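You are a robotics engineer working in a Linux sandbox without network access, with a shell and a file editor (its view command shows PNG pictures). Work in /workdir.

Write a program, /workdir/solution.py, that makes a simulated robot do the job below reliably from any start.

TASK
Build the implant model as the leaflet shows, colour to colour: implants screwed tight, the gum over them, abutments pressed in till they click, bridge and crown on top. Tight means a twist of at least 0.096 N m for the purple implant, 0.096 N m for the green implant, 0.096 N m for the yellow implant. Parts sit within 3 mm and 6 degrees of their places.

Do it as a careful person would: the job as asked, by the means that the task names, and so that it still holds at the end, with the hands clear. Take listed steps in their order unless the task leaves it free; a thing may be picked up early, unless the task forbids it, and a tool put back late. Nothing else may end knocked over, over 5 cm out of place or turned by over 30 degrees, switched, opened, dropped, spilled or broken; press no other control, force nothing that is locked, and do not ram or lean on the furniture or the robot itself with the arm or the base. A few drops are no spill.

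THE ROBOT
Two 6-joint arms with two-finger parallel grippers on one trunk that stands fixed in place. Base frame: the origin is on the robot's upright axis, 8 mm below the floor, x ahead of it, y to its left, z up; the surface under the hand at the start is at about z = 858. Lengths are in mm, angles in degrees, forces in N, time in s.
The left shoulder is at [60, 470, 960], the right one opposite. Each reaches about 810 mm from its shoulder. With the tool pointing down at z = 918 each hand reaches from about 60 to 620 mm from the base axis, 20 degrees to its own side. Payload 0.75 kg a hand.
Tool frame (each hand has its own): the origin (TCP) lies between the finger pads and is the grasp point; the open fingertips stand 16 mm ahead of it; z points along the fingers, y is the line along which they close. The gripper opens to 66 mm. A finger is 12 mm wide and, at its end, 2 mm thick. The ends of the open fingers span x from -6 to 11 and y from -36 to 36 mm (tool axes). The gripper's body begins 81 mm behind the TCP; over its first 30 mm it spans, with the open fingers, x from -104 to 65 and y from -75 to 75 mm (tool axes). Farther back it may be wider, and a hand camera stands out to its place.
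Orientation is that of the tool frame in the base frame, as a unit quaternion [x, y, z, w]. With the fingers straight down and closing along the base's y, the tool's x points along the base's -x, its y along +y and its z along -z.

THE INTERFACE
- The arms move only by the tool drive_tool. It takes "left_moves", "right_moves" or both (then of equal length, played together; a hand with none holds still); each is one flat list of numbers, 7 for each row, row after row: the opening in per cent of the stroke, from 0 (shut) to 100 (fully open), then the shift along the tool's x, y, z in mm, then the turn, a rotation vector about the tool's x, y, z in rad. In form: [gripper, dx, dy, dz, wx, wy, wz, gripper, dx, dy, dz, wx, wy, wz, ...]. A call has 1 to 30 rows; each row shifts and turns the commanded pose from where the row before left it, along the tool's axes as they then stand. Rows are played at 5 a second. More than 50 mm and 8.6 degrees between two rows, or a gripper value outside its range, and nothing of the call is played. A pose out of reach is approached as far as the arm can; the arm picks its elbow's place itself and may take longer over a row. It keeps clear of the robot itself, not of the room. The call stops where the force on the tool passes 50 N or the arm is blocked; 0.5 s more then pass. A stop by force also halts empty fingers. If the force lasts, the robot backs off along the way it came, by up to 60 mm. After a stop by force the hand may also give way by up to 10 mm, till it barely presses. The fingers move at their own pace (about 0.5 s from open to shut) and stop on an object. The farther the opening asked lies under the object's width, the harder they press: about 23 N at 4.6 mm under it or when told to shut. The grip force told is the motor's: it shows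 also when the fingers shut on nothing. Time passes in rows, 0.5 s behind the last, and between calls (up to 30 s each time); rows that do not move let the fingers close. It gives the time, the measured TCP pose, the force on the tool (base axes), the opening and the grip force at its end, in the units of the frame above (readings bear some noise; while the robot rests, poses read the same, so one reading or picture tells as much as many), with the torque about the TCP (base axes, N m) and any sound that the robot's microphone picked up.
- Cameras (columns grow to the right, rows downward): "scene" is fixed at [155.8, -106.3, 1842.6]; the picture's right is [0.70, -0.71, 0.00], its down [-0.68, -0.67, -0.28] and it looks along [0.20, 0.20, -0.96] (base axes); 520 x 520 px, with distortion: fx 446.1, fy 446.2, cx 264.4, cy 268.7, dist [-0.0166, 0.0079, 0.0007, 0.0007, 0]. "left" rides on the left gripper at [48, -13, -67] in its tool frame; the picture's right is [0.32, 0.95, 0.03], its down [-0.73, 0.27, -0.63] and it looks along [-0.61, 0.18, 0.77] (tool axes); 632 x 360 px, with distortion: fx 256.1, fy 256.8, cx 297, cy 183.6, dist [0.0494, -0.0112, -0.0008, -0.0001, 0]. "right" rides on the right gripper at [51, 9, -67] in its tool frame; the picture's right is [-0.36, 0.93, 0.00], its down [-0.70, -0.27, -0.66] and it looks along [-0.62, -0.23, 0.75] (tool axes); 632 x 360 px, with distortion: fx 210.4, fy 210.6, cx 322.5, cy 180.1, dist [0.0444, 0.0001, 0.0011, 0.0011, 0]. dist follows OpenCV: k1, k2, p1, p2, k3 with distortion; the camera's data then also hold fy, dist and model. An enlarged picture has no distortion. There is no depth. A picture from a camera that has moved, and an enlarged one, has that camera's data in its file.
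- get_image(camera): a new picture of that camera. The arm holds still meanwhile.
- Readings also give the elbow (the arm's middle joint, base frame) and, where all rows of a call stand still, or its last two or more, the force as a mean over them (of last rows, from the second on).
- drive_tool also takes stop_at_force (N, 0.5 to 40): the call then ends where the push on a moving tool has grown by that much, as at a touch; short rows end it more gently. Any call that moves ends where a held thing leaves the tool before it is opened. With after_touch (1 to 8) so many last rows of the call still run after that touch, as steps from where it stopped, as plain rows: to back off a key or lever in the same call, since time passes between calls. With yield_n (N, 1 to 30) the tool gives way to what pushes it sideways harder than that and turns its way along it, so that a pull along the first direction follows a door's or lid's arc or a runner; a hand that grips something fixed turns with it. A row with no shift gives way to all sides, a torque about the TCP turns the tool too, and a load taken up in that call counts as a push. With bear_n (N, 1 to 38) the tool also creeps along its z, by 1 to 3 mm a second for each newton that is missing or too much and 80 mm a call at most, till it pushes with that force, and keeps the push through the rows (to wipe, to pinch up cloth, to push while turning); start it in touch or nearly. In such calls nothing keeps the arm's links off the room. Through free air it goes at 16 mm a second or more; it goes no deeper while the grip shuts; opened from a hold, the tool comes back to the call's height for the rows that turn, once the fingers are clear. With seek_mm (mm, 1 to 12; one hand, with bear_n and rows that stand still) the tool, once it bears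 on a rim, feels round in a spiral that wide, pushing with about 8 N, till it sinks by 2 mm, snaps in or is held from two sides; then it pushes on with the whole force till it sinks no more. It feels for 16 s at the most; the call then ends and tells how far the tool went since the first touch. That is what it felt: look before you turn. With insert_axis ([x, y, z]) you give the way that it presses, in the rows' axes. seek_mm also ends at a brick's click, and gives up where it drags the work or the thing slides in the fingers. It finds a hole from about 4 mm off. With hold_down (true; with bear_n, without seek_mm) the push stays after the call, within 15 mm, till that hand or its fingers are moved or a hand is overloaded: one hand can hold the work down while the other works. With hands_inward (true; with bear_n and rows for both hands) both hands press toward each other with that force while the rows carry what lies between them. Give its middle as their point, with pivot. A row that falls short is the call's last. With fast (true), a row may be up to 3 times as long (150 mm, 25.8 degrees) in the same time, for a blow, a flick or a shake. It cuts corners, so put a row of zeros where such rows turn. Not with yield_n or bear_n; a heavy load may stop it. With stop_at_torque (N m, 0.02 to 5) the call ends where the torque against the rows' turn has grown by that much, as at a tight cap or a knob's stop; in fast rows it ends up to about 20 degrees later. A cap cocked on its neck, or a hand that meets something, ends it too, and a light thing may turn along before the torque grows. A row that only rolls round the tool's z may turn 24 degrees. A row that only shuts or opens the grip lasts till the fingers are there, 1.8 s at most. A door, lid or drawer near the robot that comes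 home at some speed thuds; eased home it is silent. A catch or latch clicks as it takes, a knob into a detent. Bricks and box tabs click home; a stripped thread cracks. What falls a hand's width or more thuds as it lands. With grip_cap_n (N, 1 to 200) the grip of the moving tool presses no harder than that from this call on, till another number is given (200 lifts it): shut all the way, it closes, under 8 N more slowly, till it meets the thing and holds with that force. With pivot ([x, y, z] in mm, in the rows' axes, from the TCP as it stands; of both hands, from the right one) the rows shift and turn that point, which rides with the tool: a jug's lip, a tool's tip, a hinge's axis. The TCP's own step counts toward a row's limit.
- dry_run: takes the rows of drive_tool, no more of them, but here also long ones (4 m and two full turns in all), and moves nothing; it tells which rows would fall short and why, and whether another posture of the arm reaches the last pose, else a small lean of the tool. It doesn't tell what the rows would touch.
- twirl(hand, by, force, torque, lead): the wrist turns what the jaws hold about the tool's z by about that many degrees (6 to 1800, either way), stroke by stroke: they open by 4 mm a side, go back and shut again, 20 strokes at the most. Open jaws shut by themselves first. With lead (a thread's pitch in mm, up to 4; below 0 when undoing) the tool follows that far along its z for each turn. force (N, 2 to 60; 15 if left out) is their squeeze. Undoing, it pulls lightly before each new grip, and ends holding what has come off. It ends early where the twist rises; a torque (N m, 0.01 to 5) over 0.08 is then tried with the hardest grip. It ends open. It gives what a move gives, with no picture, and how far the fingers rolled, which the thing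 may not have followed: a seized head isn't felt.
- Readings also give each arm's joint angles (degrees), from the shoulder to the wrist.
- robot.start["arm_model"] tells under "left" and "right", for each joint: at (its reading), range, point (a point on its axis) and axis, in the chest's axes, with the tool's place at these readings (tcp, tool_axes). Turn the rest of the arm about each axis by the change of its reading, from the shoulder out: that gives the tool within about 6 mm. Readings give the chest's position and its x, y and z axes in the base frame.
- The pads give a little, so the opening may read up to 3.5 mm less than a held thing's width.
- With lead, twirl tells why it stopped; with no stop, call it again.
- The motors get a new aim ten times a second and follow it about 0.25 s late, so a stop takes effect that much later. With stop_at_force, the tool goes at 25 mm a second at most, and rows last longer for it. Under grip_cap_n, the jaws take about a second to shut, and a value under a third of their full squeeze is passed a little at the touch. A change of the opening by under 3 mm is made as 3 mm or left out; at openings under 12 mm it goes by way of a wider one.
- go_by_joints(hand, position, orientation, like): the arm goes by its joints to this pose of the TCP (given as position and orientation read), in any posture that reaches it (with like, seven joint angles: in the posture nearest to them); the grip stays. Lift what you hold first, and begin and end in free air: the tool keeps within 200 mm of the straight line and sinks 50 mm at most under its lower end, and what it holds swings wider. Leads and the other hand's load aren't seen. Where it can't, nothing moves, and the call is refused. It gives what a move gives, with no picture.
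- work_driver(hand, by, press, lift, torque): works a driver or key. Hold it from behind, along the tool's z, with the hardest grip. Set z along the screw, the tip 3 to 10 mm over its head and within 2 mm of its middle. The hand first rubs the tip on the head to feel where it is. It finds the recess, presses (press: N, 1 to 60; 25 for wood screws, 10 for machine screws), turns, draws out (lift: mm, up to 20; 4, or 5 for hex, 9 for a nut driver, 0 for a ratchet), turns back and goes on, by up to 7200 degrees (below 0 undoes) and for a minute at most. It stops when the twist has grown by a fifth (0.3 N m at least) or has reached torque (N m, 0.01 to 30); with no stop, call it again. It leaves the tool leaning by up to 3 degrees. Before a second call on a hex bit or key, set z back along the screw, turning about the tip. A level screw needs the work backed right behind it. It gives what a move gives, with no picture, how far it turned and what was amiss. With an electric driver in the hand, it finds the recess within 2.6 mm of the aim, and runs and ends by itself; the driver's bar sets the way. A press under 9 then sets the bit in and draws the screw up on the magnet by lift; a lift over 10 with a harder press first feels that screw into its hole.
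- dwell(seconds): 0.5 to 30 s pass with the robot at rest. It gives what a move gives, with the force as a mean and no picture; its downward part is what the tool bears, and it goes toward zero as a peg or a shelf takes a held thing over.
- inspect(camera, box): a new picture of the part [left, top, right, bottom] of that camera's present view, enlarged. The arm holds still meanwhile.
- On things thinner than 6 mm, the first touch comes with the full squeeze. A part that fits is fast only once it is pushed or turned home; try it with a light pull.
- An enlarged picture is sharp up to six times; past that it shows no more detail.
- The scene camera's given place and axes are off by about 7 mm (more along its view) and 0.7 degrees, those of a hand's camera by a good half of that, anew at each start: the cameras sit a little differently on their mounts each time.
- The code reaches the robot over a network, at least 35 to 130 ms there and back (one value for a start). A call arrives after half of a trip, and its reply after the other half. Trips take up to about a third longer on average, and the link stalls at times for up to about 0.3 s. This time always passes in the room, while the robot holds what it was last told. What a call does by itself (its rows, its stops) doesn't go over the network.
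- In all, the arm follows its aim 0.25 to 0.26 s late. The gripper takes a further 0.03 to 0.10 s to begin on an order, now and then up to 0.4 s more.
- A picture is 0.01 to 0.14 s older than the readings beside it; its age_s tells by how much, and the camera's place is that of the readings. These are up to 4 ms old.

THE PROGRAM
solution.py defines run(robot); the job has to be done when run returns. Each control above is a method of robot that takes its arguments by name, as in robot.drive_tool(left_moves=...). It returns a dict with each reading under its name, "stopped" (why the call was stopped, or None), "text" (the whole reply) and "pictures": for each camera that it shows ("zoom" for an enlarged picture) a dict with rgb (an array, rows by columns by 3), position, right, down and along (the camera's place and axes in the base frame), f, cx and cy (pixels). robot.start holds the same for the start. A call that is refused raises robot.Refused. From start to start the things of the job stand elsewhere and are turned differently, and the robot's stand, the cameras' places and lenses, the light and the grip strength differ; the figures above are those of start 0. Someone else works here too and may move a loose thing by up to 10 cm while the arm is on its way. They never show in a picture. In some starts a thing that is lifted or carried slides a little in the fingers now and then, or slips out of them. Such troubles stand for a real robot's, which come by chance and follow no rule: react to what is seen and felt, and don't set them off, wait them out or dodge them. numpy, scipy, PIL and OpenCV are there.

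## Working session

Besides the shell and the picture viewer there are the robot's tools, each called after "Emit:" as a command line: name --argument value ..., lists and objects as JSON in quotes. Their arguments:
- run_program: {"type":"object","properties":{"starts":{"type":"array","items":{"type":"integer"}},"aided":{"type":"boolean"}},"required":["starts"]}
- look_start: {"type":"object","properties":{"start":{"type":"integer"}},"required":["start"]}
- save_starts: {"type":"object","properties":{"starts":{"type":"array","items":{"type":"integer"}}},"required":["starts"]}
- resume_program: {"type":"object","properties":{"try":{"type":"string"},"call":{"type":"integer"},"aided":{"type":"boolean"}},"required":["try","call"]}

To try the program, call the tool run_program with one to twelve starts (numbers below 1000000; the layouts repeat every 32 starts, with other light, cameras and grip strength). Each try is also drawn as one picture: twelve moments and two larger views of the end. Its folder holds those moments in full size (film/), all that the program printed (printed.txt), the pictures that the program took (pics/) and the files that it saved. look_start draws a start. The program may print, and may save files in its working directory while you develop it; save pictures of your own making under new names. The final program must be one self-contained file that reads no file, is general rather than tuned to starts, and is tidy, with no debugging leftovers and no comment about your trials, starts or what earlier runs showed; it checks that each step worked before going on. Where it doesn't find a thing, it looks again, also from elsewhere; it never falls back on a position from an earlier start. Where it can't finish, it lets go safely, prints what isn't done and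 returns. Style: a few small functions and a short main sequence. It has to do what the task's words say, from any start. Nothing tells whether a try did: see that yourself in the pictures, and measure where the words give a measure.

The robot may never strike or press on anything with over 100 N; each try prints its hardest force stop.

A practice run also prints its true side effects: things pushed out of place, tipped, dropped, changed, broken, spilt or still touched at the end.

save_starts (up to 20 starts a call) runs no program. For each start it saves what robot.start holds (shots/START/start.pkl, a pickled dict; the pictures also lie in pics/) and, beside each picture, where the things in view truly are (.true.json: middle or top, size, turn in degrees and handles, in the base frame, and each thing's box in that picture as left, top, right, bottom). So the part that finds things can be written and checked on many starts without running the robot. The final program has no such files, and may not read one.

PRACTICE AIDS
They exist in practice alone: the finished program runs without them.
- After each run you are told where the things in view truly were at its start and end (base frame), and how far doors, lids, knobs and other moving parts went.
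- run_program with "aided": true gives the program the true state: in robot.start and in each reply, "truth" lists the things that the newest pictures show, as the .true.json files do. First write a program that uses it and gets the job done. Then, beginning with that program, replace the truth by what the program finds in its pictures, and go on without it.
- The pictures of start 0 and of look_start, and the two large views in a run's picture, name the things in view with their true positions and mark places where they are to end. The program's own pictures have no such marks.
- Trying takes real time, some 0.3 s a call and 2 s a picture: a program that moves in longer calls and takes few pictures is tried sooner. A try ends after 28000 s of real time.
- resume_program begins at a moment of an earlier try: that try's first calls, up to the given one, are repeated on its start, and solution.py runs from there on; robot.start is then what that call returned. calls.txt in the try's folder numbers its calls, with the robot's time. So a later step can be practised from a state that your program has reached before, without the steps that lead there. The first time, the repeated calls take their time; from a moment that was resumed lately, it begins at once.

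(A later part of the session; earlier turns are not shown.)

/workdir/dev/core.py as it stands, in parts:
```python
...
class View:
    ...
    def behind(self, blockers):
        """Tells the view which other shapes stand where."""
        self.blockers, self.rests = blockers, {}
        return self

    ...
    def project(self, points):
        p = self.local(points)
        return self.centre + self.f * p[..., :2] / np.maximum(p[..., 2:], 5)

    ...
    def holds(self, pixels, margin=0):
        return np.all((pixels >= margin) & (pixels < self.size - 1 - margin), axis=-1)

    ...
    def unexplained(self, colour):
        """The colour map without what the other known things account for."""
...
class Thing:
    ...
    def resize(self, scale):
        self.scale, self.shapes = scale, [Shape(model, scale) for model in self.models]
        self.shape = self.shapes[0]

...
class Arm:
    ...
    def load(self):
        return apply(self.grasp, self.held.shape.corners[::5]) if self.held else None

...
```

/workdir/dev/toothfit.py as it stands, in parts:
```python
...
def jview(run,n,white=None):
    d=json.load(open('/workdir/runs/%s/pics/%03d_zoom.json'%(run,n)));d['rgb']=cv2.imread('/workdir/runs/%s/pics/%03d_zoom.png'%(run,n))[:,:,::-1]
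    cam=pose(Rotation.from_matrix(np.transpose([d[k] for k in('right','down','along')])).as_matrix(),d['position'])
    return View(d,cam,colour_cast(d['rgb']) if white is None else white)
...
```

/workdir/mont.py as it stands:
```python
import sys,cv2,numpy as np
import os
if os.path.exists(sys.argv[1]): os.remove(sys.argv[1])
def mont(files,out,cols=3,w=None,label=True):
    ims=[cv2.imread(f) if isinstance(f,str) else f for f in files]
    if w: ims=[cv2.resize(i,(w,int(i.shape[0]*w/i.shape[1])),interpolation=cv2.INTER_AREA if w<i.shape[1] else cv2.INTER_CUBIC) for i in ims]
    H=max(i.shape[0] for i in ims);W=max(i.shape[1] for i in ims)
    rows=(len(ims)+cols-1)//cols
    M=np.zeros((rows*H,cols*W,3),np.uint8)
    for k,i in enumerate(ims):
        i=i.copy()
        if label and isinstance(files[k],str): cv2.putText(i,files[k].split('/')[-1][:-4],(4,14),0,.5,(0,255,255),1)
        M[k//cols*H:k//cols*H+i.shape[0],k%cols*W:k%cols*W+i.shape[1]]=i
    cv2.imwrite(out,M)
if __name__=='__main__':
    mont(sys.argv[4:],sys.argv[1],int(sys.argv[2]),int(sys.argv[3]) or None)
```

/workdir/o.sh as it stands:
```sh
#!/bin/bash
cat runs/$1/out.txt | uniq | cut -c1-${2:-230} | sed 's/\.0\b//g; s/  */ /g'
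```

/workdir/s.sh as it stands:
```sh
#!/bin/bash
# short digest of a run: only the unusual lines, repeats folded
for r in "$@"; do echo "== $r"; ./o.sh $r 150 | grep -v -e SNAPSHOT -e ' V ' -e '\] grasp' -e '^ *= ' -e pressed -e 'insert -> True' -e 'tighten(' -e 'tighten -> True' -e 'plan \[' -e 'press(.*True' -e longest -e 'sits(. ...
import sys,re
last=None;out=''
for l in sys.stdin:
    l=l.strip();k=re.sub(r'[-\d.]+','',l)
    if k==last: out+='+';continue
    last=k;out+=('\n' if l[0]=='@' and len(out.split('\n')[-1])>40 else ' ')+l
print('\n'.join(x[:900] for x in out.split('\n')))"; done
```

Emit:
run_program --starts '[64,66,68,71,73,75,76,79,80,81,83,84]' --aided true

```text
start 64: the program ran to its end; ended at 1143 s after 772 calls; force stops 0; side effects: none; picture: runs/039_start64/film.png
truly, at the start (base frame, mm): gum mask middle [390.0, -209.0, 865.0], turned -19.0 degrees; single crown middle [539.0, 391.0, 873.0], turned 174.0 degrees; dental bridge middle [458.0, 295.0, 873.0], turned 167.0 degrees; purple implant middle [554.0, 315.0, 868.0], turned -126.0 degrees; green implant middle [456.0, 406.0, 868.0], turned -39.0 degrees; yellow implant middle [515.0, -82.0, 868.0], turned 125.0 degrees; green abutment middle [491.0, -39.0, 867.0], turned 179.0 degrees; yellow abutment middle [540.0, -170.0, 867.0], turned -54.0 degrees; purple abutment middle [535.0, -269.0, 867.0], turned -78.0 degrees; abutment stand middle [409.0, -140.0, 867.0], turned -101.0 degrees; implant stand middle [477.0, 196.0, 880.0], turned 64.0 degrees; jawbone model middle [423.0, 24.0, 885.0], turned -101.0 degrees; end lamp lower arm middle [675.0, -139.0, 1135.0], turned to 0.0 degrees (shut -30.0, open 30.0); end lamp swivel middle [641.0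, -155.0, 904.0], turned to 0.0 degrees (shut -70.0, open 70.0); implant model leaflet middle [732.0, 86.0, 983.0], turned -86.0 degrees
truly, at the end (base frame, mm): gum mask middle [417.0, 25.0, 918.0], turned -108.0 degrees; single crown middle [436.0, 81.0, 942.0], turned -109.0 degrees; dental bridge middle [411.0, 7.0, 942.0], turned -108.0 degrees; purple implant middle [423.0, 44.0, 904.0], turned -104.0 degrees; abutment stand middle [409.0, -140.0, 867.0], turned -101.0 degrees; jawbone model middle [417.0, 26.0, 885.0], turned -108.0 degrees; implant stand middle [477.0, 196.0, 880.0], turned 64.0 degrees
truly, parts that move: end lamp lower arm turns from -30 (shut) to 30 (open) degrees: 0 at the start, 0 to 0 on the way, 0 at the end; end lamp swivel turns from -70 (shut) to 70 (open) degrees: 0 at the start, 0 to 0 on the way, 0 at the end; syringe screw plunger turns from 0 (shut) to 360 (open) degrees: 0 at the start, 0 to 0 on the way, 0 at the end; syringe screw plunger turns from 0 (shut) to 360 (open) degrees: 0 at the start, 0 to 0 on the way, 0 at the end; syringe screw plunger turns from 0 (shut) to 360 (open) degrees: 0 at the start, 0 to 0 on the way, 0 at the end; teaching lamp swivel turns from -70 (shut) to 70 (open) degrees: -0 at the start, -0 to -0 on the way, -0 at the end
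VERDICT OK False

start 66: the program ran to its end; ended at 1542 s after 937 calls; force stops 0; side effects: none; picture: runs/039_start66/film.png
truly, at the start (base frame, mm): gum mask middle [507.0, -304.0, 864.0], turned -167.0 degrees; single crown middle [536.0, 131.0, 873.0], turned -135.0 degrees; dental bridge middle [382.0, 352.0, 873.0], turned 172.0 degrees; purple implant middle [469.0, 99.0, 867.0], turned 51.0 degrees; green implant middle [411.0, 204.0, 868.0], turned 167.0 degrees; yellow implant middle [393.0, 298.0, 867.0], turned -26.0 degrees; green abutment middle [345.0, -263.0, 866.0], turned 147.0 degrees; yellow abutment middle [537.0, 81.0, 866.0], turned 69.0 degrees; purple abutment middle [464.0, 26.0, 866.0], turned -147.0 degrees; abutment stand middle [387.0, -197.0, 880.0], turned -121.0 degrees; jawbone model middle [385.0, -45.0, 884.0], turned -102.0 degrees; implant stand middle [379.0, 116.0, 874.0], turned -93.0 degrees; end lamp lower arm middle [649.0, -173.0, 1135.0], turned to 0.0 degrees (shut -30.0, open 30.0); end lamp swivel middle [616.0, -191.0, 903.0], turned to 0.0 degrees (shut -70.0, open 70.0); teaching lamp swivel middle [701.0, 598.0, 903.0], turned to -0.0 degrees (shut -70.0, open 70.0); teaching lamp lower arm middle [756.0, 615.0, 1119.0], turned to 0.0 degrees (shut -30.0, open 30.0)
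truly, at the end (base frame, mm): gum mask middle [381.0, -43.0, 917.0], turned -100.0 degrees; single crown middle [392.0, 15.0, 942.0], turned 80.0 degrees; dental bridge middle [378.0, -61.0, 942.0], turned -100.0 degrees; implant stand middle [358.0, 129.0, 874.0], turned -93.0 degrees; abutment stand middle [387.0, -197.0, 880.0], turned -121.0 degrees; jawbone model middle [381.0, -42.0, 884.0], turned -100.0 degrees
truly, parts that move: end lamp lower arm turns from -30 (shut) to 30 (open) degrees: 0 at the start, 0 to 0 on the way, 0 at the end; end lamp swivel turns from -70 (shut) to 70 (open) degrees: 0 at the start, 0 to 0 on the way, 0 at the end; teaching lamp swivel turns from -70 (shut) to 70 (open) degrees: -0 at the start, -0 to -0 on the way, -0 at the end; teaching lamp lower arm turns from -30 (shut) to 30 (open) degrees: 0 at the start, 0 to 0 on the way, 0 at the end; syringe screw plunger turns from 0 (shut) to 360 (open) degrees: -0 at the start, -0 to -0 on the way, -0 at the end; syringe screw plunger turns from 0 (shut) to 360 (open) degrees: -0 at the start, -0 to -0 on the way, -0 at the end; syringe screw plunger turns from 0 (shut) to 360 (open) degrees: -0 at the start, -0 to -0 on the way, -0 at the end
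VERDICT OK False

start 68: the program ran to its end; ended at 1448 s after 948 calls; force stops 0; side effects: none; picture: runs/039_start68/film.png
truly, at the start (base frame, mm): gum mask middle [405.0, -241.0, 859.0], turned -21.0 degrees; single crown middle [471.0, 443.0, 868.0], turned -104.0 degrees; dental bridge middle [350.0, 363.0, 868.0], turned 80.0 degrees; purple implant middle [526.0, 187.0, 862.0], turned -94.0 degrees; green implant middle [495.0, 268.0, 862.0], turned 101.0 degrees; yellow implant middle [494.0, 50.0, 862.0], turned 162.0 degrees; green abutment middle [545.0, -58.0, 861.0], turned -134.0 degrees; yellow abutment middle [475.0, -202.0, 866.0], turned -1.0 degrees; purple abutment middle [519.0, -126.0, 861.0], turned -110.0 degrees; implant stand middle [425.0, 198.0, 869.0], turned -89.0 degrees; abutment stand middle [407.0, -128.0, 861.0], turned -93.0 degrees; jawbone model middle [401.0, 34.0, 880.0], turned -92.0 degrees; implant model leaflet middle [657.0, 168.0, 978.0], turned -96.0 degrees; end lamp lower arm middle [670.0, -90.0, 1129.0], turned to 0.0 degrees (shut -30.0, open 30.0); end lamp swivel middle [638.0, -110.0, 897.0], turned to 0.0 degrees (shut -70.0, open 70.0)
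truly, at the end (base frame, mm): gum mask middle [397.0, 36.0, 915.0], turned -93.0 degrees; single crown middle [401.0, 98.0, 941.0], turned 86.0 degrees; dental bridge middle [396.0, 16.0, 941.0], turned 86.0 degrees; purple implant middle [399.0, 57.0, 900.0], turned 23.0 degrees; green implant middle [393.0, -26.0, 900.0], turned 10.0 degrees; yellow implant middle [401.0, 98.0, 900.0], turned 2.0 degrees; yellow abutment middle [401.0, 98.0, 927.0], turned -125.0 degrees; implant stand middle [405.0, 210.0, 869.0], turned -90.0 degrees; abutment stand middle [407.0, -128.0, 861.0], turned -93.0 degrees; jawbone model middle [397.0, 36.0, 880.0], turned -94.0 degrees
truly, parts that move: end lamp lower arm turns from -30 (shut) to 30 (open) degrees: 0 at the start, 0 to 0 on the way, 0 at the end; end lamp swivel turns from -70 (shut) to 70 (open) degrees: 0 at the start, 0 to 0 on the way, 0 at the end; syringe screw plunger turns from 0 (shut) to 360 (open) degrees: 0 at the start, 0 to 0 on the way, 0 at the end; syringe screw plunger turns from 0 (shut) to 360 (open) degrees: 0 at the start, 0 to 0 on the way, 0 at the end; syringe screw plunger turns from 0 (shut) to 360 (open) degrees: 0 at the start, 0 to 0 on the way, 0 at the end
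VERDICT OK False

start 71: the program ran to its end; ended at 1596 s after 1068 calls; force stops 0; side effects: none; picture: runs/039_start71/film.png
truly, at the start (base frame, mm): gum mask middle [405.0, -295.0, 859.0], turned -2.0 degrees; single crown middle [432.0, 319.0, 868.0], turned 17.0 degrees; dental bridge middle [492.0, 195.0, 868.0], turned 1.0 degrees; purple implant middle [334.0, 40.0, 862.0], turned -149.0 degrees; green implant middle [526.0, 285.0, 863.0], turned -81.0 degrees; yellow implant middle [531.0, -63.0, 862.0], turned 76.0 degrees; green abutment middle [469.0, -243.0, 861.0], turned -172.0 degrees; yellow abutment middle [482.0, 29.0, 861.0], turned -126.0 degrees; purple abutment middle [545.0, -280.0, 861.0], turned -117.0 degrees; abutment stand middle [406.0, -190.0, 862.0], turned -91.0 degrees; implant stand middle [445.0, 124.0, 875.0], turned -168.0 degrees; jawbone model middle [413.0, -46.0, 879.0], turned -93.0 degrees; end lamp lower arm middle [681.0, -174.0, 1130.0], turned to 0.0 degrees (shut -30.0, open 30.0); end lamp swivel middle [649.0, -194.0, 898.0], turned to 0.0 degrees (shut -70.0, open 70.0); implant model leaflet middle [676.0, 72.0, 982.0], turned -95.0 degrees
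truly, at the end (base frame, mm): gum mask middle [400.0, -36.0, 913.0], turned -90.0 degrees; single crown middle [401.0, 24.0, 938.0], turned -90.0 degrees; dental bridge middle [400.0, -55.0, 938.0], turned -90.0 degrees; purple implant middle [400.0, -16.0, 899.0], turned -42.0 degrees; green implant middle [400.0, -95.0, 899.0], turned -108.0 degrees; green abutment middle [400.0, -95.0, 925.0], turned -179.0 degrees; yellow abutment middle [400.0, 23.0, 925.0], turned -76.0 degrees; purple abutment middle [400.0, -16.0, 925.0], turned 143.0 degrees; abutment stand middle [406.0, -190.0, 862.0], turned -91.0 degrees; jawbone model middle [400.0, -36.0, 879.0], turned -90.0 degrees; implant stand middle [445.0, 124.0, 875.0], turned -168.0 degrees
truly, parts that move: end lamp lower arm turns from -30 (shut) to 30 (open) degrees: 0 at the start, 0 to 0 on the way, 0 at the end; end lamp swivel turns from -70 (shut) to 70 (open) degrees: 0 at the start, 0 to 0 on the way, 0 at the end; syringe screw plunger turns from 0 (shut) to 360 (open) degrees: 0 at the start, 0 to 0 on the way, 0 at the end; syringe screw plunger turns from 0 (shut) to 360 (open) degrees: 0 at the start, 0 to 0 on the way, 0 at the end; syringe screw plunger turns from 0 (shut) to 360 (open) degrees: 0 at the start, 0 to 0 on the way, 0 at the end
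VERDICT OK False

start 73: the program ran to its end; ended at 1398 s after 893 calls; force stops 1, the hardest at 54 N; side effects: none; picture: runs/039_start73/film.png
truly, at the start (base frame, mm): gum mask middle [376.0, -290.0, 855.0], turned -9.0 degrees; single crown middle [501.0, 162.0, 863.0], turned 143.0 degrees; dental bridge middle [506.0, 310.0, 863.0], turned 151.0 degrees; purple implant middle [446.0, 233.0, 858.0], turned -77.0 degrees; green implant middle [525.0, -100.0, 858.0], turned -28.0 degrees; yellow implant middle [389.0, 82.0, 857.0], turned 112.0 degrees; green abutment middle [548.0, 20.0, 857.0], turned -168.0 degrees; yellow abutment middle [344.0, -116.0, 857.0], turned -40.0 degrees; purple abutment middle [319.0, -278.0, 861.0], turned 96.0 degrees; abutment stand middle [412.0, -224.0, 871.0], turned -137.0 degrees; jawbone model middle [429.0, -60.0, 875.0], turned -101.0 degrees; implant stand middle [476.0, 99.0, 865.0], turned -101.0 degrees; end lamp lower arm middle [678.0, -223.0, 1125.0], turned to 0.0 degrees (shut -30.0, open 30.0); end lamp swivel middle [644.0, -238.0, 893.0], turned to 0.0 degrees (shut -70.0, open 70.0)
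truly, at the end (base frame, mm): gum mask middle [420.0, -69.0, 909.0], turned -98.0 degrees; single crown middle [428.0, -8.0, 934.0], turned 83.0 degrees; dental bridge middle [418.0, -88.0, 934.0], turned -97.0 degrees; yellow implant middle [428.0, -8.0, 895.0], turned -123.0 degrees; green abutment middle [412.0, -128.0, 922.0], turned 122.0 degrees; yellow abutment middle [428.0, -8.0, 922.0], turned 19.0 degrees; abutment stand middle [412.0, -224.0, 871.0], turned -137.0 degrees; jawbone model middle [420.0, -68.0, 875.0], turned -98.0 degrees
truly, parts that move: end lamp lower arm turns from -30 (shut) to 30 (open) degrees: 0 at the start, 0 to 0 on the way, 0 at the end; end lamp swivel turns from -70 (shut) to 70 (open) degrees: 0 at the start, 0 to 0 on the way, 0 at the end; syringe screw plunger turns from 0 (shut) to 360 (open) degrees: -0 at the start, -0 to -0 on the way, -0 at the end; syringe screw plunger turns from 0 (shut) to 360 (open) degrees: -0 at the start, -0 to -0 on the way, -0 at the end; syringe screw plunger turns from 0 (shut) to 360 (open) degrees: -0 at the start, -0 to -0 on the way, -0 at the end
VERDICT OK False

start 75: the program ran to its end; ended at 1496 s after 920 calls; force stops 0; side effects: none; picture: runs/039_start75/film.png
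truly, at the start (base frame, mm): gum mask middle [485.0, -407.0, 859.0], turned 156.0 degrees; single crown middle [521.0, -121.0, 867.0], turned -72.0 degrees; dental bridge middle [470.0, 304.0, 867.0], turned 17.0 degrees; purple implant middle [444.0, 110.0, 861.0], turned -67.0 degrees; green implant middle [334.0, -141.0, 862.0], turned -104.0 degrees; yellow implant middle [473.0, 198.0, 861.0], turned 130.0 degrees; green abutment middle [376.0, -370.0, 860.0], turned -65.0 degrees; yellow abutment middle [532.0, -309.0, 860.0], turned 141.0 degrees; purple abutment middle [535.0, -213.0, 861.0], turned 78.0 degrees; implant stand middle [458.0, 29.0, 874.0], turned -157.0 degrees; jawbone model middle [427.0, -126.0, 878.0], turned -96.0 degrees; abutment stand middle [434.0, -298.0, 874.0], turned -42.0 degrees; end lamp lower arm middle [690.0, -267.0, 1129.0], turned to 0.0 degrees (shut -30.0, open 30.0); implant model leaflet middle [707.0, 21.0, 977.0], turned -102.0 degrees
truly, at the end (base frame, mm): 
truly, parts that move: end lamp lower arm turns from -30 (shut) to 30 (open) degrees: 0 at the start, 0 to 0 on the way, 0 at the end; end lamp swivel turns from -70 (shut) to 70 (open) degrees: 0 at the start, 0 to 0 on the way, 0 at the end; syringe screw plunger turns from 0 (shut) to 360 (open) degrees: 0 at the start, 0 to 0 on the way, 0 at the end; teaching lamp swivel turns from -70 (shut) to 70 (open) degrees: -0 at the start, -0 to -0 on the way, -0 at the end
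VERDICT 1 False

start 76: the program ran to its end; ended at 1383 s after 849 calls; force stops 0; side effects: none; picture: runs/039_start76/film.png
truly, at the start (base frame, mm): gum mask middle [433.0, -254.0, 852.0], turned -12.0 degrees; single crown middle [390.0, 350.0, 861.0], turned -116.0 degrees; dental bridge middle [470.0, 235.0, 861.0], turned 176.0 degrees; purple implant middle [357.0, 271.0, 855.0], turned -144.0 degrees; green implant middle [512.0, 343.0, 856.0], turned -53.0 degrees; yellow implant middle [358.0, 144.0, 855.0], turned 86.0 degrees; green abutment middle [563.0, -239.0, 854.0], turned -69.0 degrees; yellow abutment middle [523.0, -211.0, 855.0], turned -76.0 degrees; purple abutment middle [539.0, -66.0, 860.0], turned -47.0 degrees; implant stand middle [454.0, 164.0, 862.0], turned -97.0 degrees; jawbone model middle [424.0, -15.0, 873.0], turned -93.0 degrees; abutment stand middle [434.0, -175.0, 855.0], turned -90.0 degrees
truly, at the end (base frame, mm): gum mask middle [420.0, -12.0, 908.0], turned -92.0 degrees; single crown middle [421.0, 50.0, 933.0], turned -94.0 degrees; dental bridge middle [418.0, -32.0, 933.0], turned -92.0 degrees; purple implant middle [420.0, 9.0, 893.0], turned -146.0 degrees; green implant middle [417.0, -72.0, 893.0], turned 118.0 degrees; yellow implant middle [421.0, 50.0, 893.0], turned -140.0 degrees; abutment stand middle [412.0, -164.0, 855.0], turned -90.0 degrees; jawbone model middle [419.0, -11.0, 873.0], turned -92.0 degrees; implant stand middle [454.0, 164.0, 862.0], turned -97.0 degrees
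truly, parts that move: end lamp swivel turns from -70 (shut) to 70 (open) degrees: 0 at the start, 0 to 0 on the way, 0 at the end; end lamp lower arm turns from -30 (shut) to 30 (open) degrees: 0 at the start, 0 to 0 on the way, 0 at the end; syringe screw plunger turns from 0 (shut) to 360 (open) degrees: 0 at the start, 0 to 0 on the way, 0 at the end; syringe screw plunger turns from 0 (shut) to 360 (open) degrees: 0 at the start, 0 to 0 on the way, 0 at the end; syringe screw plunger turns from 0 (shut) to 360 (open) degrees: 0 at the start, 0 to 0 on the way, 0 at the end
VERDICT OK False

start 79: the program ran to its end; ended at 1270 s after 869 calls; force stops 0; side effects: none; picture: runs/039_start79/film.png
truly, at the start (base frame, mm): gum mask middle [335.0, -337.0, 854.0], turned 0.0 degrees; single crown middle [337.0, 179.0, 863.0], turned 162.0 degrees; dental bridge middle [462.0, 152.0, 863.0], turned 4.0 degrees; purple implant middle [504.0, 330.0, 857.0], turned 74.0 degrees; green implant middle [347.0, 278.0, 858.0], turned -27.0 degrees; yellow implant middle [495.0, -12.0, 857.0], turned -134.0 degrees; green abutment middle [442.0, -294.0, 857.0], turned 6.0 degrees; yellow abutment middle [505.0, -107.0, 856.0], turned 148.0 degrees; purple abutment middle [500.0, -189.0, 856.0], turned -176.0 degrees; implant stand middle [418.0, 83.0, 864.0], turned -105.0 degrees; jawbone model middle [391.0, -67.0, 874.0], turned -100.0 degrees; abutment stand middle [389.0, -237.0, 857.0], turned -86.0 degrees; end lamp lower arm middle [650.0, -210.0, 1125.0], turned to 0.0 degrees (shut -30.0, open 30.0); implant model leaflet middle [645.0, 53.0, 976.0], turned -94.0 degrees; end lamp swivel middle [617.0, -229.0, 893.0], turned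 to 0.0 degrees (shut -70.0, open 70.0)
truly, at the end (base frame, mm): gum mask middle [382.0, -70.0, 907.0], turned -96.0 degrees; single crown middle [388.0, -11.0, 932.0], turned 84.0 degrees; dental bridge middle [380.0, -89.0, 932.0], turned -96.0 degrees; green implant middle [376.0, -127.0, 893.0], turned 56.0 degrees; yellow implant middle [388.0, -11.0, 893.0], turned 73.0 degrees; green abutment middle [376.0, -127.0, 919.0], turned 150.0 degrees; jawbone model middle [382.0, -69.0, 874.0], turned -96.0 degrees; abutment stand middle [389.0, -237.0, 857.0], turned -86.0 degrees; implant stand middle [418.0, 83.0, 864.0], turned -105.0 degrees
truly, parts that move: end lamp lower arm turns from -30 (shut) to 30 (open) degrees: 0 at the start, 0 to 0 on the way, -0 at the end; end lamp swivel turns from -70 (shut) to 70 (open) degrees: 0 at the start, 0 to 0 on the way, -0 at the end; teaching lamp swivel turns from -70 (shut) to 70 (open) degrees: -0 at the start, -0 to -0 on the way, -0 at the end; syringe screw plunger turns from 0 (shut) to 360 (open) degrees: 0 at the start, 0 to 0 on the way, 0 at the end; syringe screw plunger turns from 0 (shut) to 360 (open) degrees: -0 at the start, -0 to -0 on the way, -0 at the end; syringe screw plunger turns from 0 (shut) to 360 (open) degrees: -0 at the start, -0 to -0 on the way, -0 at the end
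VERDICT OK False

start 80: the program ran to its end; ended at 1380 s after 825 calls; force stops 0; side effects: none; picture: runs/039_start80/film.png
truly, at the start (base frame, mm): gum mask middle [459.0, -318.0, 853.0], turned -16.0 degrees; single crown middle [465.0, 367.0, 861.0], turned -122.0 degrees; dental bridge middle [347.0, 178.0, 861.0], turned -10.0 degrees; purple implant middle [415.0, 107.0, 872.0], turned 17.0 degrees; green implant middle [486.0, 231.0, 856.0], turned -177.0 degrees; yellow implant middle [389.0, 278.0, 855.0], turned 66.0 degrees; green abutment middle [441.0, -178.0, 855.0], turned 93.0 degrees; yellow abutment middle [512.0, -247.0, 855.0], turned -1.0 degrees; purple abutment middle [450.0, -129.0, 860.0], turned -129.0 degrees; jawbone model middle [369.0, -63.0, 873.0], turned -97.0 degrees; abutment stand middle [369.0, -227.0, 855.0], turned -92.0 degrees; implant stand middle [416.0, 107.0, 863.0], turned -90.0 degrees; end lamp lower arm middle [632.0, -185.0, 1123.0], turned to 0.0 degrees (shut -30.0, open 30.0); end lamp swivel middle [600.0, -206.0, 891.0], turned to 0.0 degrees (shut -70.0, open 70.0); implant model leaflet middle [622.0, 32.0, 969.0], turned -93.0 degrees
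truly, at the end (base frame, mm): gum mask middle [364.0, -60.0, 907.0], turned -94.0 degrees; single crown middle [369.0, 1.0, 932.0], turned -94.0 degrees; dental bridge middle [363.0, -78.0, 932.0], turned -94.0 degrees; purple implant middle [366.0, -39.0, 892.0], turned 140.0 degrees; green implant middle [360.0, -118.0, 892.0], turned -124.0 degrees; yellow implant middle [368.0, 1.0, 892.0], turned -140.0 degrees; green abutment middle [360.0, -118.0, 919.0], turned -55.0 degrees; abutment stand middle [369.0, -227.0, 855.0], turned -92.0 degrees; jawbone model middle [364.0, -59.0, 873.0], turned -94.0 degrees; implant stand middle [419.0, 101.0, 863.0], turned -90.0 degrees
truly, parts that move: end lamp lower arm turns from -30 (shut) to 30 (open) degrees: 0 at the start, -12.3 to 0 on the way, -12.3 at the end; end lamp swivel turns from -70 (shut) to 70 (open) degrees: 0 at the start, -0.3 to 0 on the way, -0.3 at the end; teaching lamp swivel turns from -70 (shut) to 70 (open) degrees: -0 at the start, -0 to -0 on the way, -0 at the end; syringe screw plunger turns from 0 (shut) to 360 (open) degrees: -0 at the start, -0 to -0 on the way, -0 at the end; syringe screw plunger turns from 0 (shut) to 360 (open) degrees: -0 at the start, -0 to -0 on the way, -0 at the end; syringe screw plunger turns from 0 (shut) to 360 (open) degrees: -0 at the start, -0 to -0 on the way, -0 at the end
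VERDICT OK False

start 81: the program ran to its end; ended at 1161 s after 697 calls; force stops 0; side effects: none; picture: runs/039_start81/film.png
truly, at the start (base frame, mm): gum mask middle [357.0, -385.0, 852.0], turned 10.0 degrees; single crown middle [489.0, 216.0, 861.0], turned 146.0 degrees; dental bridge middle [405.0, 106.0, 861.0], turned 2.0 degrees; purple implant middle [531.0, 149.0, 855.0], turned 63.0 degrees; green implant middle [510.0, -64.0, 855.0], turned -173.0 degrees; yellow implant middle [521.0, 83.0, 855.0], turned -175.0 degrees; green abutment middle [302.0, -348.0, 854.0], turned -130.0 degrees; yellow abutment middle [269.0, -175.0, 854.0], turned -100.0 degrees; purple abutment middle [503.0, -382.0, 854.0], turned -138.0 degrees; implant stand middle [423.0, 26.0, 867.0], turned 2.0 degrees; jawbone model middle [397.0, -135.0, 872.0], turned -104.0 degrees; abutment stand middle [382.0, -293.0, 854.0], turned -98.0 degrees; end lamp lower arm middle [650.0, -281.0, 1123.0], turned to 0.0 degrees (shut -30.0, open 30.0); end lamp swivel middle [617.0, -298.0, 891.0], turned to 0.0 degrees (shut -70.0, open 70.0); implant model leaflet middle [680.0, -4.0, 976.0], turned -93.0 degrees
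truly, at the end (base frame, mm): gum mask middle [394.0, -136.0, 905.0], turned -103.0 degrees; single crown middle [408.0, -78.0, 929.0], turned -103.0 degrees; dental bridge middle [390.0, -154.0, 929.0], turned -103.0 degrees; purple implant middle [399.0, -116.0, 891.0], turned -16.0 degrees; green implant middle [381.0, -192.0, 891.0], turned -10.0 degrees; yellow implant middle [408.0, -78.0, 891.0], turned -10.0 degrees; jawbone model middle [394.0, -135.0, 872.0], turned -103.0 degrees; abutment stand middle [382.0, -293.0, 854.0], turned -98.0 degrees; implant stand middle [423.0, 26.0, 867.0], turned 2.0 degrees
truly, parts that move: end lamp lower arm turns from -30 (shut) to 30 (open) degrees: 0 at the start, 0 to 0 on the way, 0 at the end; end lamp swivel turns from -70 (shut) to 70 (open) degrees: 0 at the start, 0 to 0 on the way, 0 at the end; syringe screw plunger turns from 0 (shut) to 360 (open) degrees: 0 at the start, 0 to 0 on the way, 0 at the end
VERDICT OK False

start 83: the program ran to its end; ended at 1184 s after 731 calls; force stops 0; side effects: none; picture: runs/039_start83/film.png
truly, at the start (base frame, mm): gum mask middle [438.0, -301.0, 855.0], turned 18.0 degrees; single crown middle [433.0, 378.0, 864.0], turned -140.0 degrees; dental bridge middle [440.0, 245.0, 864.0], turned -141.0 degrees; purple implant middle [308.0, 294.0, 858.0], turned -87.0 degrees; green implant middle [529.0, 52.0, 858.0], turned 58.0 degrees; yellow implant middle [352.0, 371.0, 858.0], turned -133.0 degrees; green abutment middle [420.0, -309.0, 868.0], turned 18.0 degrees; yellow abutment middle [625.0, -114.0, 857.0], turned 88.0 degrees; purple abutment middle [577.0, -267.0, 857.0], turned -68.0 degrees; jawbone model middle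 [420.0, -27.0, 875.0], turned -85.0 degrees; implant stand middle [414.0, 145.0, 865.0], turned -101.0 degrees; abutment stand middle [460.0, -185.0, 857.0], turned -81.0 degrees; end lamp lower arm middle [706.0, -98.0, 1125.0], turned to 0.0 degrees (shut -30.0, open 30.0); implant model leaflet middle [653.0, 193.0, 971.0], turned -82.0 degrees; end lamp swivel middle [678.0, -124.0, 894.0], turned to 0.0 degrees (shut -70.0, open 70.0)
truly, at the end (base frame, mm): gum mask middle [416.0, -28.0, 909.0], turned -83.0 degrees; single crown middle [409.0, 32.0, 934.0], turned -83.0 degrees; dental bridge middle [419.0, -47.0, 934.0], turned 97.0 degrees; purple implant middle [414.0, -7.0, 895.0], turned -144.0 degrees; green implant middle [424.0, -86.0, 895.0], turned -71.0 degrees; yellow implant middle [409.0, 32.0, 895.0], turned -31.0 degrees; yellow abutment middle [409.0, 32.0, 921.0], turned 11.0 degrees; implant stand middle [414.0, 145.0, 865.0], turned -101.0 degrees; jawbone model middle [417.0, -27.0, 875.0], turned -83.0 degrees; abutment stand middle [460.0, -185.0, 857.0], turned -81.0 degrees
truly, parts that move: end lamp lower arm turns from -30 (shut) to 30 (open) degrees: 0 at the start, 0 to 0 on the way, 0 at the end; end lamp swivel turns from -70 (shut) to 70 (open) degrees: 0 at the start, 0 to 0 on the way, 0 at the end; end lamp upper arm turns from -35 (shut) to 35 (open) degrees: 0 at the start, 0 to 0 on the way, 0 at the end
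VERDICT OK False

start 84: the program ran to its end; ended at 1622 s after 1066 calls; force stops 0; side effects: none; picture: runs/039_start84/film.png
truly, at the start (base frame, mm): gum mask middle [508.0, -283.0, 863.0], turned 11.0 degrees; single crown middle [306.0, 334.0, 872.0], turned 52.0 degrees; dental bridge middle [411.0, 238.0, 872.0], turned 7.0 degrees; purple implant middle [489.0, 78.0, 867.0], turned -136.0 degrees; green implant middle [429.0, 385.0, 867.0], turned -86.0 degrees; yellow implant middle [495.0, 29.0, 866.0], turned -121.0 degrees; green abutment middle [426.0, -230.0, 866.0], turned -52.0 degrees; yellow abutment middle [522.0, -178.0, 866.0], turned 145.0 degrees; purple abutment middle [567.0, -273.0, 869.0], turned 177.0 degrees; abutment stand middle [419.0, -191.0, 866.0], turned -87.0 degrees; implant stand middle [421.0, 133.0, 874.0], turned -87.0 degrees; jawbone model middle [419.0, -36.0, 884.0], turned -84.0 degrees; end lamp lower arm middle [705.0, -120.0, 1133.0], turned to 0.0 degrees (shut -30.0, open 30.0); end lamp swivel middle [676.0, -145.0, 902.0], turned to 0.0 degrees (shut -70.0, open 70.0); implant model leaflet middle [677.0, 106.0, 985.0], turned -95.0 degrees
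truly, at the end (base frame, mm): gum mask middle [417.0, -37.0, 920.0], turned -84.0 degrees; single crown middle [411.0, 27.0, 947.0], turned -84.0 degrees; dental bridge middle [420.0, -56.0, 947.0], turned 96.0 degrees; purple implant middle [416.0, -15.0, 905.0], turned 2.0 degrees; yellow implant middle [411.0, 27.0, 905.0], turned 19.0 degrees; green abutment middle [425.0, -98.0, 933.0], turned -105.0 degrees; abutment stand middle [392.0, -177.0, 866.0], turned -87.0 degrees; implant stand middle [421.0, 133.0, 874.0], turned -87.0 degrees; jawbone model middle [418.0, -36.0, 884.0], turned -84.0 degrees
truly, parts that move: end lamp lower arm turns from -30 (shut) to 30 (open) degrees: 0 at the start, 0 to 0 on the way, 0 at the end; end lamp swivel turns from -70 (shut) to 70 (open) degrees: 0 at the start, 0 to 0 on the way, 0 at the end; teaching lamp swivel turns from -70 (shut) to 70 (open) degrees: -0 at the start, -0 to -0 on the way, -0 at the end
VERDICT OK False
```

```bash
cd /workdir; ./s.sh 039_start75 039_start73 039_start80 | sed 's/sits \[[^]]*\] t[^ ]* h[^ ]*//g' | cut -c1-420; grep -h "= .*lamp" runs/039_start80/out.txt runs/039_start79/out.txt; grep " V " runs/039_start75/out.txt
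```

```text
== 039_start75
 @80yi 
@233pi 
@386gi 
@532gum [559] low score sits 0 [561] glimpse(right gum)!++ [565] visit(right)! [565] sits(right gum)!  [573] press_on(gum 15) -> None [575] low score sits 0 [577] glimpse(right gum)!++ [581] visit(right)! [581] sits(right gum)! 
@611ya [617] plan_aside(low))+ @683pa @737ga
@767bridge [799] low score sits 0.67 [799] sits(left bridge)!  [813] press_on(bridge 15) -> None [817] sits(left bridge)!  [822] search(bridge scene ())! [837] sweep(bridge) -> True 
@862crown  VERDICT ['gum'] False real 2191.675570011139
== 039_start73
 @85yi 
@301pi 
@452gi 
@597gum  @652ya
@684pa @713ga <782 drive_tool> stopped in row 2 (left hand): the force on the tool passed its limit at 54 N (the readings are from after the stop); the commanded
@787bridge 
@838crown [843] plan_aside(tall))+  VERDICT OK False real 2116.0008656978607
== 039_start80
 @81yi 
@231pi [257] take_up(purplei)! [295] low score sits 0.68 
@410gi 
@554gum 
@581ya @615pa [648] travel(right [ 16.9 52.7 40.7 14.5 110.8 32.2])! [649] glimpse(right purplea)!+ [656] descend(right)! [658] take_up(purplea)!
@714ga @762bridge 
@790crown  VERDICT OK False real 2051.277616262436
  = first lamp None
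  = second lamp None
  = first lamp None
  = second lamp None
  V gum [ 1.   0.1 -0.3] 180 0.0
  V bridge [0.7 0.1 0.7] 0 0.0
  V crown [0.9 0.  1.7] 2 0.0
  V yellow implant [-0.1 -0.1  0.1] 0 -155.0
  V yellow abutment [-0.1 -0.1  0.2] 0 104.0
  V purple implant [0.3 0.  0.1] 0 -76.0
  V purple abutment [0.3 0.  0.2] 0 152.0
  V green implant [0.1 0.1 0.1] 0 -23.0
  V green abutment [0.1 0.1 0.2] 0 -104.0
```

```bash
cd /workdir && ./o.sh 039_start75 190 | sed -n '/mount(gum/,/mount(yellow ab/p;/insert(bridge/,/mount(crown/p' | grep -v -e SNAP -e glimpse -e visit; grep -h "= gum.*true" runs/0{28,30,34,39}*/out.txt | awk '{print $(NF-1)}' | sort | uniq -c; grep -h "= first lamp" runs/03[49]*/out.txt | cut -c15-45 | tr '\n' ' '; f=runs/039_start75/fits; python mont.py tmp/m.png 4 320 $(ls $f/05[3-9]*gum.jpg | sed -n '1,4p') $f/0799_bridge.jpg $f/0817_bridge.jpg $(ls runs/039_start80/fits/*lamp.jpg | head -2)
```

```text
[532 854s] mount(gum)
 = gum [ 482.6 -409.2 852.5] t0.2/168 h155.5 | err [-1.8 1. -0.3] true [485, -407, 859] 0 156
 [537] plan [ 482.6 -409.2 852.5] t0.2/168 h155.5 (<-0 right [ 467. -402. 870.] t0 o58 w44> <-1.1 right [ 421. -147. 922.] t0 o52 w44>) GOAL 0.2s
 [539] plan [ 482.7 -409.4 850.5] t0/163 h155.8 (<2 right [ 467. -402. 868.] t0 o58 w44> <-1.1 right [ 421. -147. 922.] t0 o52 w44>) GOAL 0.2s
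 [546] grasp [16.6 -0.7 17.4] t179.4/54 h-179.7 43.8
 [546 873s] insert(gum <-1.1 right [ 421. -147. 922.] t0 o52 w44>)
 [551] grasp [16.5 -0.6 17.1] t179.7/57 h-179.8 44
 [555 892s] press(right gum 6) -> True
 pressed 6 555 tool [ 421.2 -145.8 923.4] t179.4/-166 h85.4 lag [ 0. -0.1 -0.4 -0. 0. -0. ] w 44 F [-4.4, -3.4, 3] [0.13, 0.06, 0] [ 0.4 -0.5 0.8] t1.1/132 h0.1
 insert -> True
 [559] low score sits 0
 [565 904s] sits(right gum) -> False
 sits [-0.1 -0.1 0.7] t0.9/125 h0
 [573 921s] press_on(gum 15) -> None
 [575] low score sits 0
 [581 932s] sits(right gum) -> False
 sits [-0.1 -0.1 0. ] t0.9/125 h0
 = gum [ 506.7 -134.6 852.9] t0.5/125 h-94.1 | err [-1.5 1.3 -0.2] true [508, -133, 859] 180 -94
 [590] plan [ 506.7 -134.6 852.9] t0.5/125 h-94.1 (<-2.4 right [ 508. -152. 870.] t1 o56 w44> <-1.1 right [ 421. -146. 923.] t0 o52 w44>) GOAL 0.2s
 [594] plan [ 506.9 -136.5 850.5] t0.1/-117 h-93.8 (<1 right [ 506. -154. 868.] t0 o58 w44> <-1.5 right [ 421. -146. 923.] t0 o52 w44>) GOAL 0.2s
 [600] grasp [19.3 -0.7 16.4] t179.3/174 h-179.8 44.2
 [600 954s] insert(gum <-1.5 right [ 421. -146. 923.] t0 o52 w44>)
 [604] grasp [19.2 -0.5 16.4] t179.6/-161 h-179.9 44.2
 [607 964s] press(right gum 6) -> True
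 pressed 6 607 tool [ 419.2 -147.9 921.3] t179.1/-149 h84.5 lag [-0.1 0.2 -0.4 -0.1 0.7 0.1] w 44.2 F [-3.9, -2.8, 1.8] [0.17, -0.22, -0.01] [-0.8 -0.5 -0.5] t0.7/123 h0
 insert -> True
 [611 969s] sits(right gum) -> True
 sits [ 0.7 -0.3 -0.9] t1.1/63 h-0.1
[611 969s] mount(yellow abutment)
 [783 1285s] insert(bridge <-8.5 left [ 424. -109. 941.] t50 o43 w35>)
 [788] grasp [-10.1 -0.4 46.1] t128.8/178 h-177 33.9
 [795 1306s] press(left bridge 6) -> True
 pressed 6 795 tool [ 422. -107. 949.9] t128/-93 h83.6 lag [-0. 1. 0.8 1. 0.9 -0.3] w 33.9 F [8.2, -10.3, 11.8] [-0.55, 0.06, -0.2] [ 1.5 0.7 24.3] t0.3/176 h-0.1
 insert -> True
 [799] low score sits 0.67
 [799 1312s] sits(left bridge) -> False
 sits [-21.2 0.5 16.3] t3.1/-107 h0
 [813 1337s] press_on(bridge 15) -> None
 [817 1345s] sits(left bridge) -> False
 sits [-21.4 0.3 15.7] t3.7/-94 h0.1
 [822 1350s] search(bridge scene ()) -> False
 [827 1356s] search(bridge right ()) -> False
 [830 1361s] search(bridge right ()) -> False
 [834 1365s] search(bridge right ()) -> False
 [837 1369s] sweep(bridge) -> True
 = bridge [ 419.8 -149.7 918.1] t2.4/171 h-95.7 | err [ 0.5 -1.7 -10.4] true [420, -145, 936] 0 -96
 [837] plan [ 419.8 -149.7 918.1] t2.4/171 h-95.7 (<-2.3 right [ 419. -153. 939.] t2 o49 w35> <-0.3 right [ 419. -144. 942.] t1 o43 w35>) GOAL 1.3s
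 [840] plan [ 419.6 -149. 920.9] t2.3/177 h-95.7 (<1.5 right [ 418. -152. 942.] t2 o49 w35> <1.7 right [ 418. -151. 942.] t1 o43 w35>) GOAL 1.1s
 [847] grasp [ 3.2 -0.3 23. ] t179.1/-171 h-179.9 33.7
 [847 1386s] insert(bridge <1.7 right [ 418. -151. 942.] t1 o43 w35>)
 [851] grasp [ 3.2 -0.4 23.1] t179/173 h-179.8 33.7
 [858 1401s] press(right bridge 6) -> True
 pressed 6 858 tool [ 419.3 -151.7 943.3] t177.4/-110 h84.2 lag [ 0.1 0.4 -0.1 0.1 0.2 0.1] w 33.7 F [-7.4, -8.4, 4] [0.48, -0.32, 0.05] [ 1.4 -0.2 15.2] t1.5/131 h0
 insert -> True
 [862 1406s] sits(right bridge) -> True
 sits [ 1.3 -0.3 15.9] t1.2/25 h0.1
[862 1406s] mount(crown)
     87 0
      1 180
 [ 624.5 -263.1  850.5] t0.2/50  [553.  673.8 856.1] t0.9/-141   None  [ 583.  -292.8  858.9] t0.3/26  None  None  [ 650.2 -295.2  845.6] t0.1/85  [ 755.4 -191.9  843.2] t0.0/-1  [ 598.9 -102.4  858. ] t0.4/4   [ 644.7 -178.9  854.8] t0.3/11  [677.8 -46.7 860.6] t0.3/28 h1  [ 689.1 -250.8  845.7] t0.4/70  None  None  [ 638.7 -111.7  853.8] t0.2/49  None  None  None  [ 660.3 -148.9  844.9] t0.1/20  None  None  None  [ 679.3 -120.9  849.9] t1.0/17  None 
```

View /workdir/tmp/m.png

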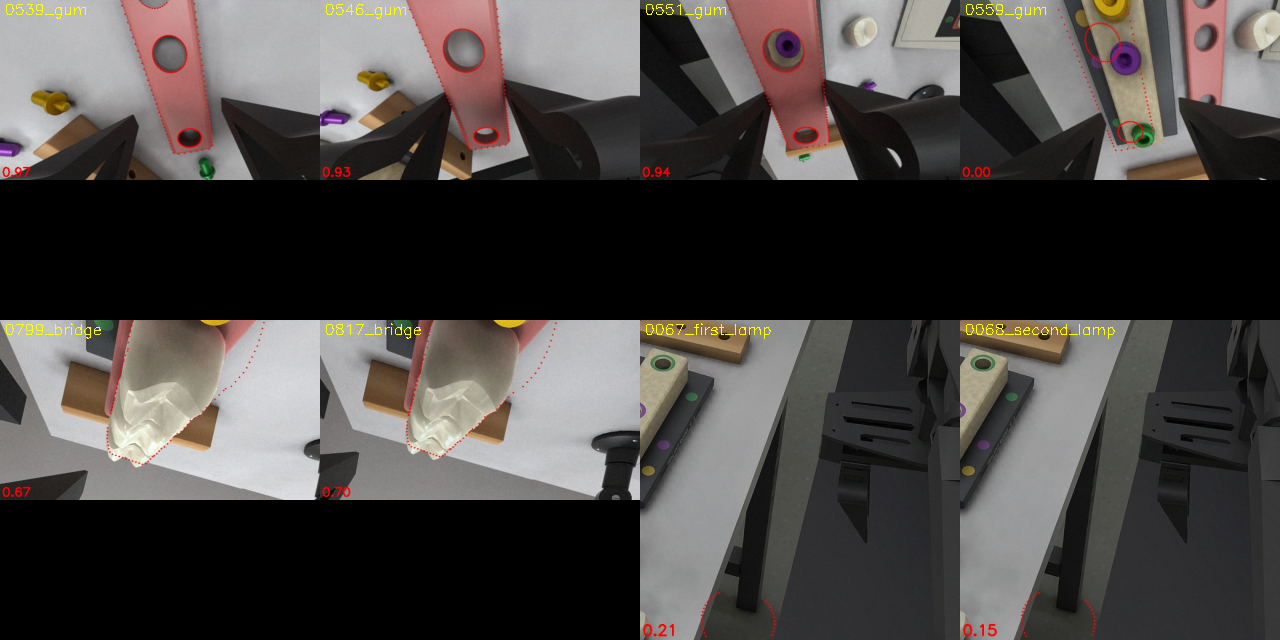

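```bash
cd /workdir && ls runs/039_start80/pics | grep -c true; awk '($1>=555 && $1<=558)' runs/039_start75/moves.txt | cut -c1-140; echo;  awk '($1>=776 && $1<=785)' runs/039_start73/moves.txt | cut -c1-140; ./o.sh 039_start73 200 | grep -A6 "<782" | tail -5; cd dev; python -u - <<'EOF'
from toothfit import *
ims=[]
for run in ('039_start80','039_start79','039_start64','039_start73','039_start84','039_start68'):
    b=load(run,0);T=pickle.load(open(glob.glob('../runs/%s/state_*'%run)[0],'rb'))['T'];t=T['end lamp swivel']['centre']
    for f in sorted(glob.glob('../runs/%s/pics/0*_zoom.json'%run))[20:]:
        v=jview(run,int(f[-13:-10]),np.median(b.scene.whites,axis=0))
        if v.eye[2]>1500 and v.f<1000 and v.holds(v.project(np.array(t)),50):
            u=v.project(np.array(t)).astype(int);sl=np.s_[max(u[1]-60,0):u[1]+60,max(u[0]-60,0):u[0]+60]
            v.behind([(x.shape,x.place) for x in(b.jaw,b.things['leaflet'])])
            ims.append(np.vstack([cv2.resize(np.uint8(np.clip(x[sl],0,255)),(200,200)) for x in(v.rgb[:,:,::-1],np.dstack([v.unexplained('dark')*255]*3))]));break
cv2.imwrite('../tmp/m.png',np.hstack(ims))
EOF
```

```text
0
555 follow dip r [420.3, -141.3, 924.6] [ 41.3  28.5  75.3   2.8  76.1 135.1] 44.0 F [-4.4, -3.4, 3.0] [0.13, 0.06, 0.0]
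556 ease insert r [420.6, -140.9, 924.4] [ 41.2  28.5  75.3   2.9  75.9 135.1] 44.0 F [0.9, 1.6, -2.3] [0.18, -0.29, -0.02]
557 grip let_go r [421.9, -141.7, 924.4] [ 41.1  28.5  75.3   2.8  75.7 135.1] 51.9 F [3.9, 2.0, -1.6] [0.09, -0.28, -0.02]
558 follow dip r [423.7, -140.9, 967.5] [ 41.1  23.4  75.2   2.8  75.6 135.1] 51.9 F [12.2, 9.9, 0.4] [-0.17, 0.07, 0.02]

776 push press l [423.5, -110.8, 935.6] [  64.5   42.2   77.1 -112.2   25.1  121.8] 11.8 F [8.2, -10.0, 29.4] [-0.31, -0.44, 0.55]
777 push press l [424.0, -111.0, 934.8] [  64.4   42.1   77.2 -112.7   24.7  122.3] 11.8 F [7.7, -9.1, 31.6] [-0.27, -0.48, 0.48]
778 push press l [424.0, -110.9, 934.4] [  64.3   42.1   77.3 -113.1   24.6  122.6] 11.8 F [12.9, -17.3, 34.4] [-0.36, -0.57, 0.56]
779 push press l [424.1, -110.9, 934.3] [  64.3   42.1   77.3 -113.2   24.4  122.5] 11.8 F [12.0, -13.5, 36.2] [-0.4, -0.79, 0.51]
780 push press l [424.2, -110.7, 934.3] [  64.2   42.    77.3 -112.7   24.   121.8] 11.8 F [13.4, -15.6, 39.1] [-0.48, -1.02, 0.49]
781 push press l [424.3, -110.7, 934.3] [  64.1   42.    77.3 -112.8   23.8  122.2] 11.8 F [14.2, -18.6, 42.4] [-0.49, -0.76, 0.59]
782 push press l [423.4, -111.2, 934.2] [  64.1   42.    77.3 -112.7   23.5  122. ] 11.8 F [-0.9, 1.5, 1.2] [-0.06, 0.03, -0.3]
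783 play push l [423.4, -111.1, 934.2] [  64.1   42.    77.3 -112.6   23.5  122. ] 11.8 F [1.9, -1.8, -0.4] [0.0, 0.08, -0.25]
784 push press l [423.6, -111.2, 934.2] [  64.1   41.9   77.3 -112.8   23.3  121.9] 11.8 F [-2.2, 1.5, 4.4] [-0.13, -0.19, 0.33]
785 ease insert l [423.5, -111.2, 934.2] [  64.1   41.9   77.3 -112.8   23.3  122. ] 11.8 F [1.9, -2.9, 0.4] [0.04, -0.12, 0.02]
 pressed 45 784 tool [ 408.4 -122.8 934.3] t108.6/-45 h135.3 lag [-0. -0.9 0.1 -0.1 -0.2 -0.3] w 11.8 F [-2.2, 1.5, 4.4] [-0.13, -0.19, 0.33] [-1.4 0.3 0.2] t1.9/56 h42.5
 insert -> True
[787 1239s] mount(bridge)
 = bridge [511.4 307.4 849.5] t0.6/52 h151.1 | err [ 1.4 0.2 -6.8] true [506, 310, 863] 0 151
SNAPSHOT 792
```

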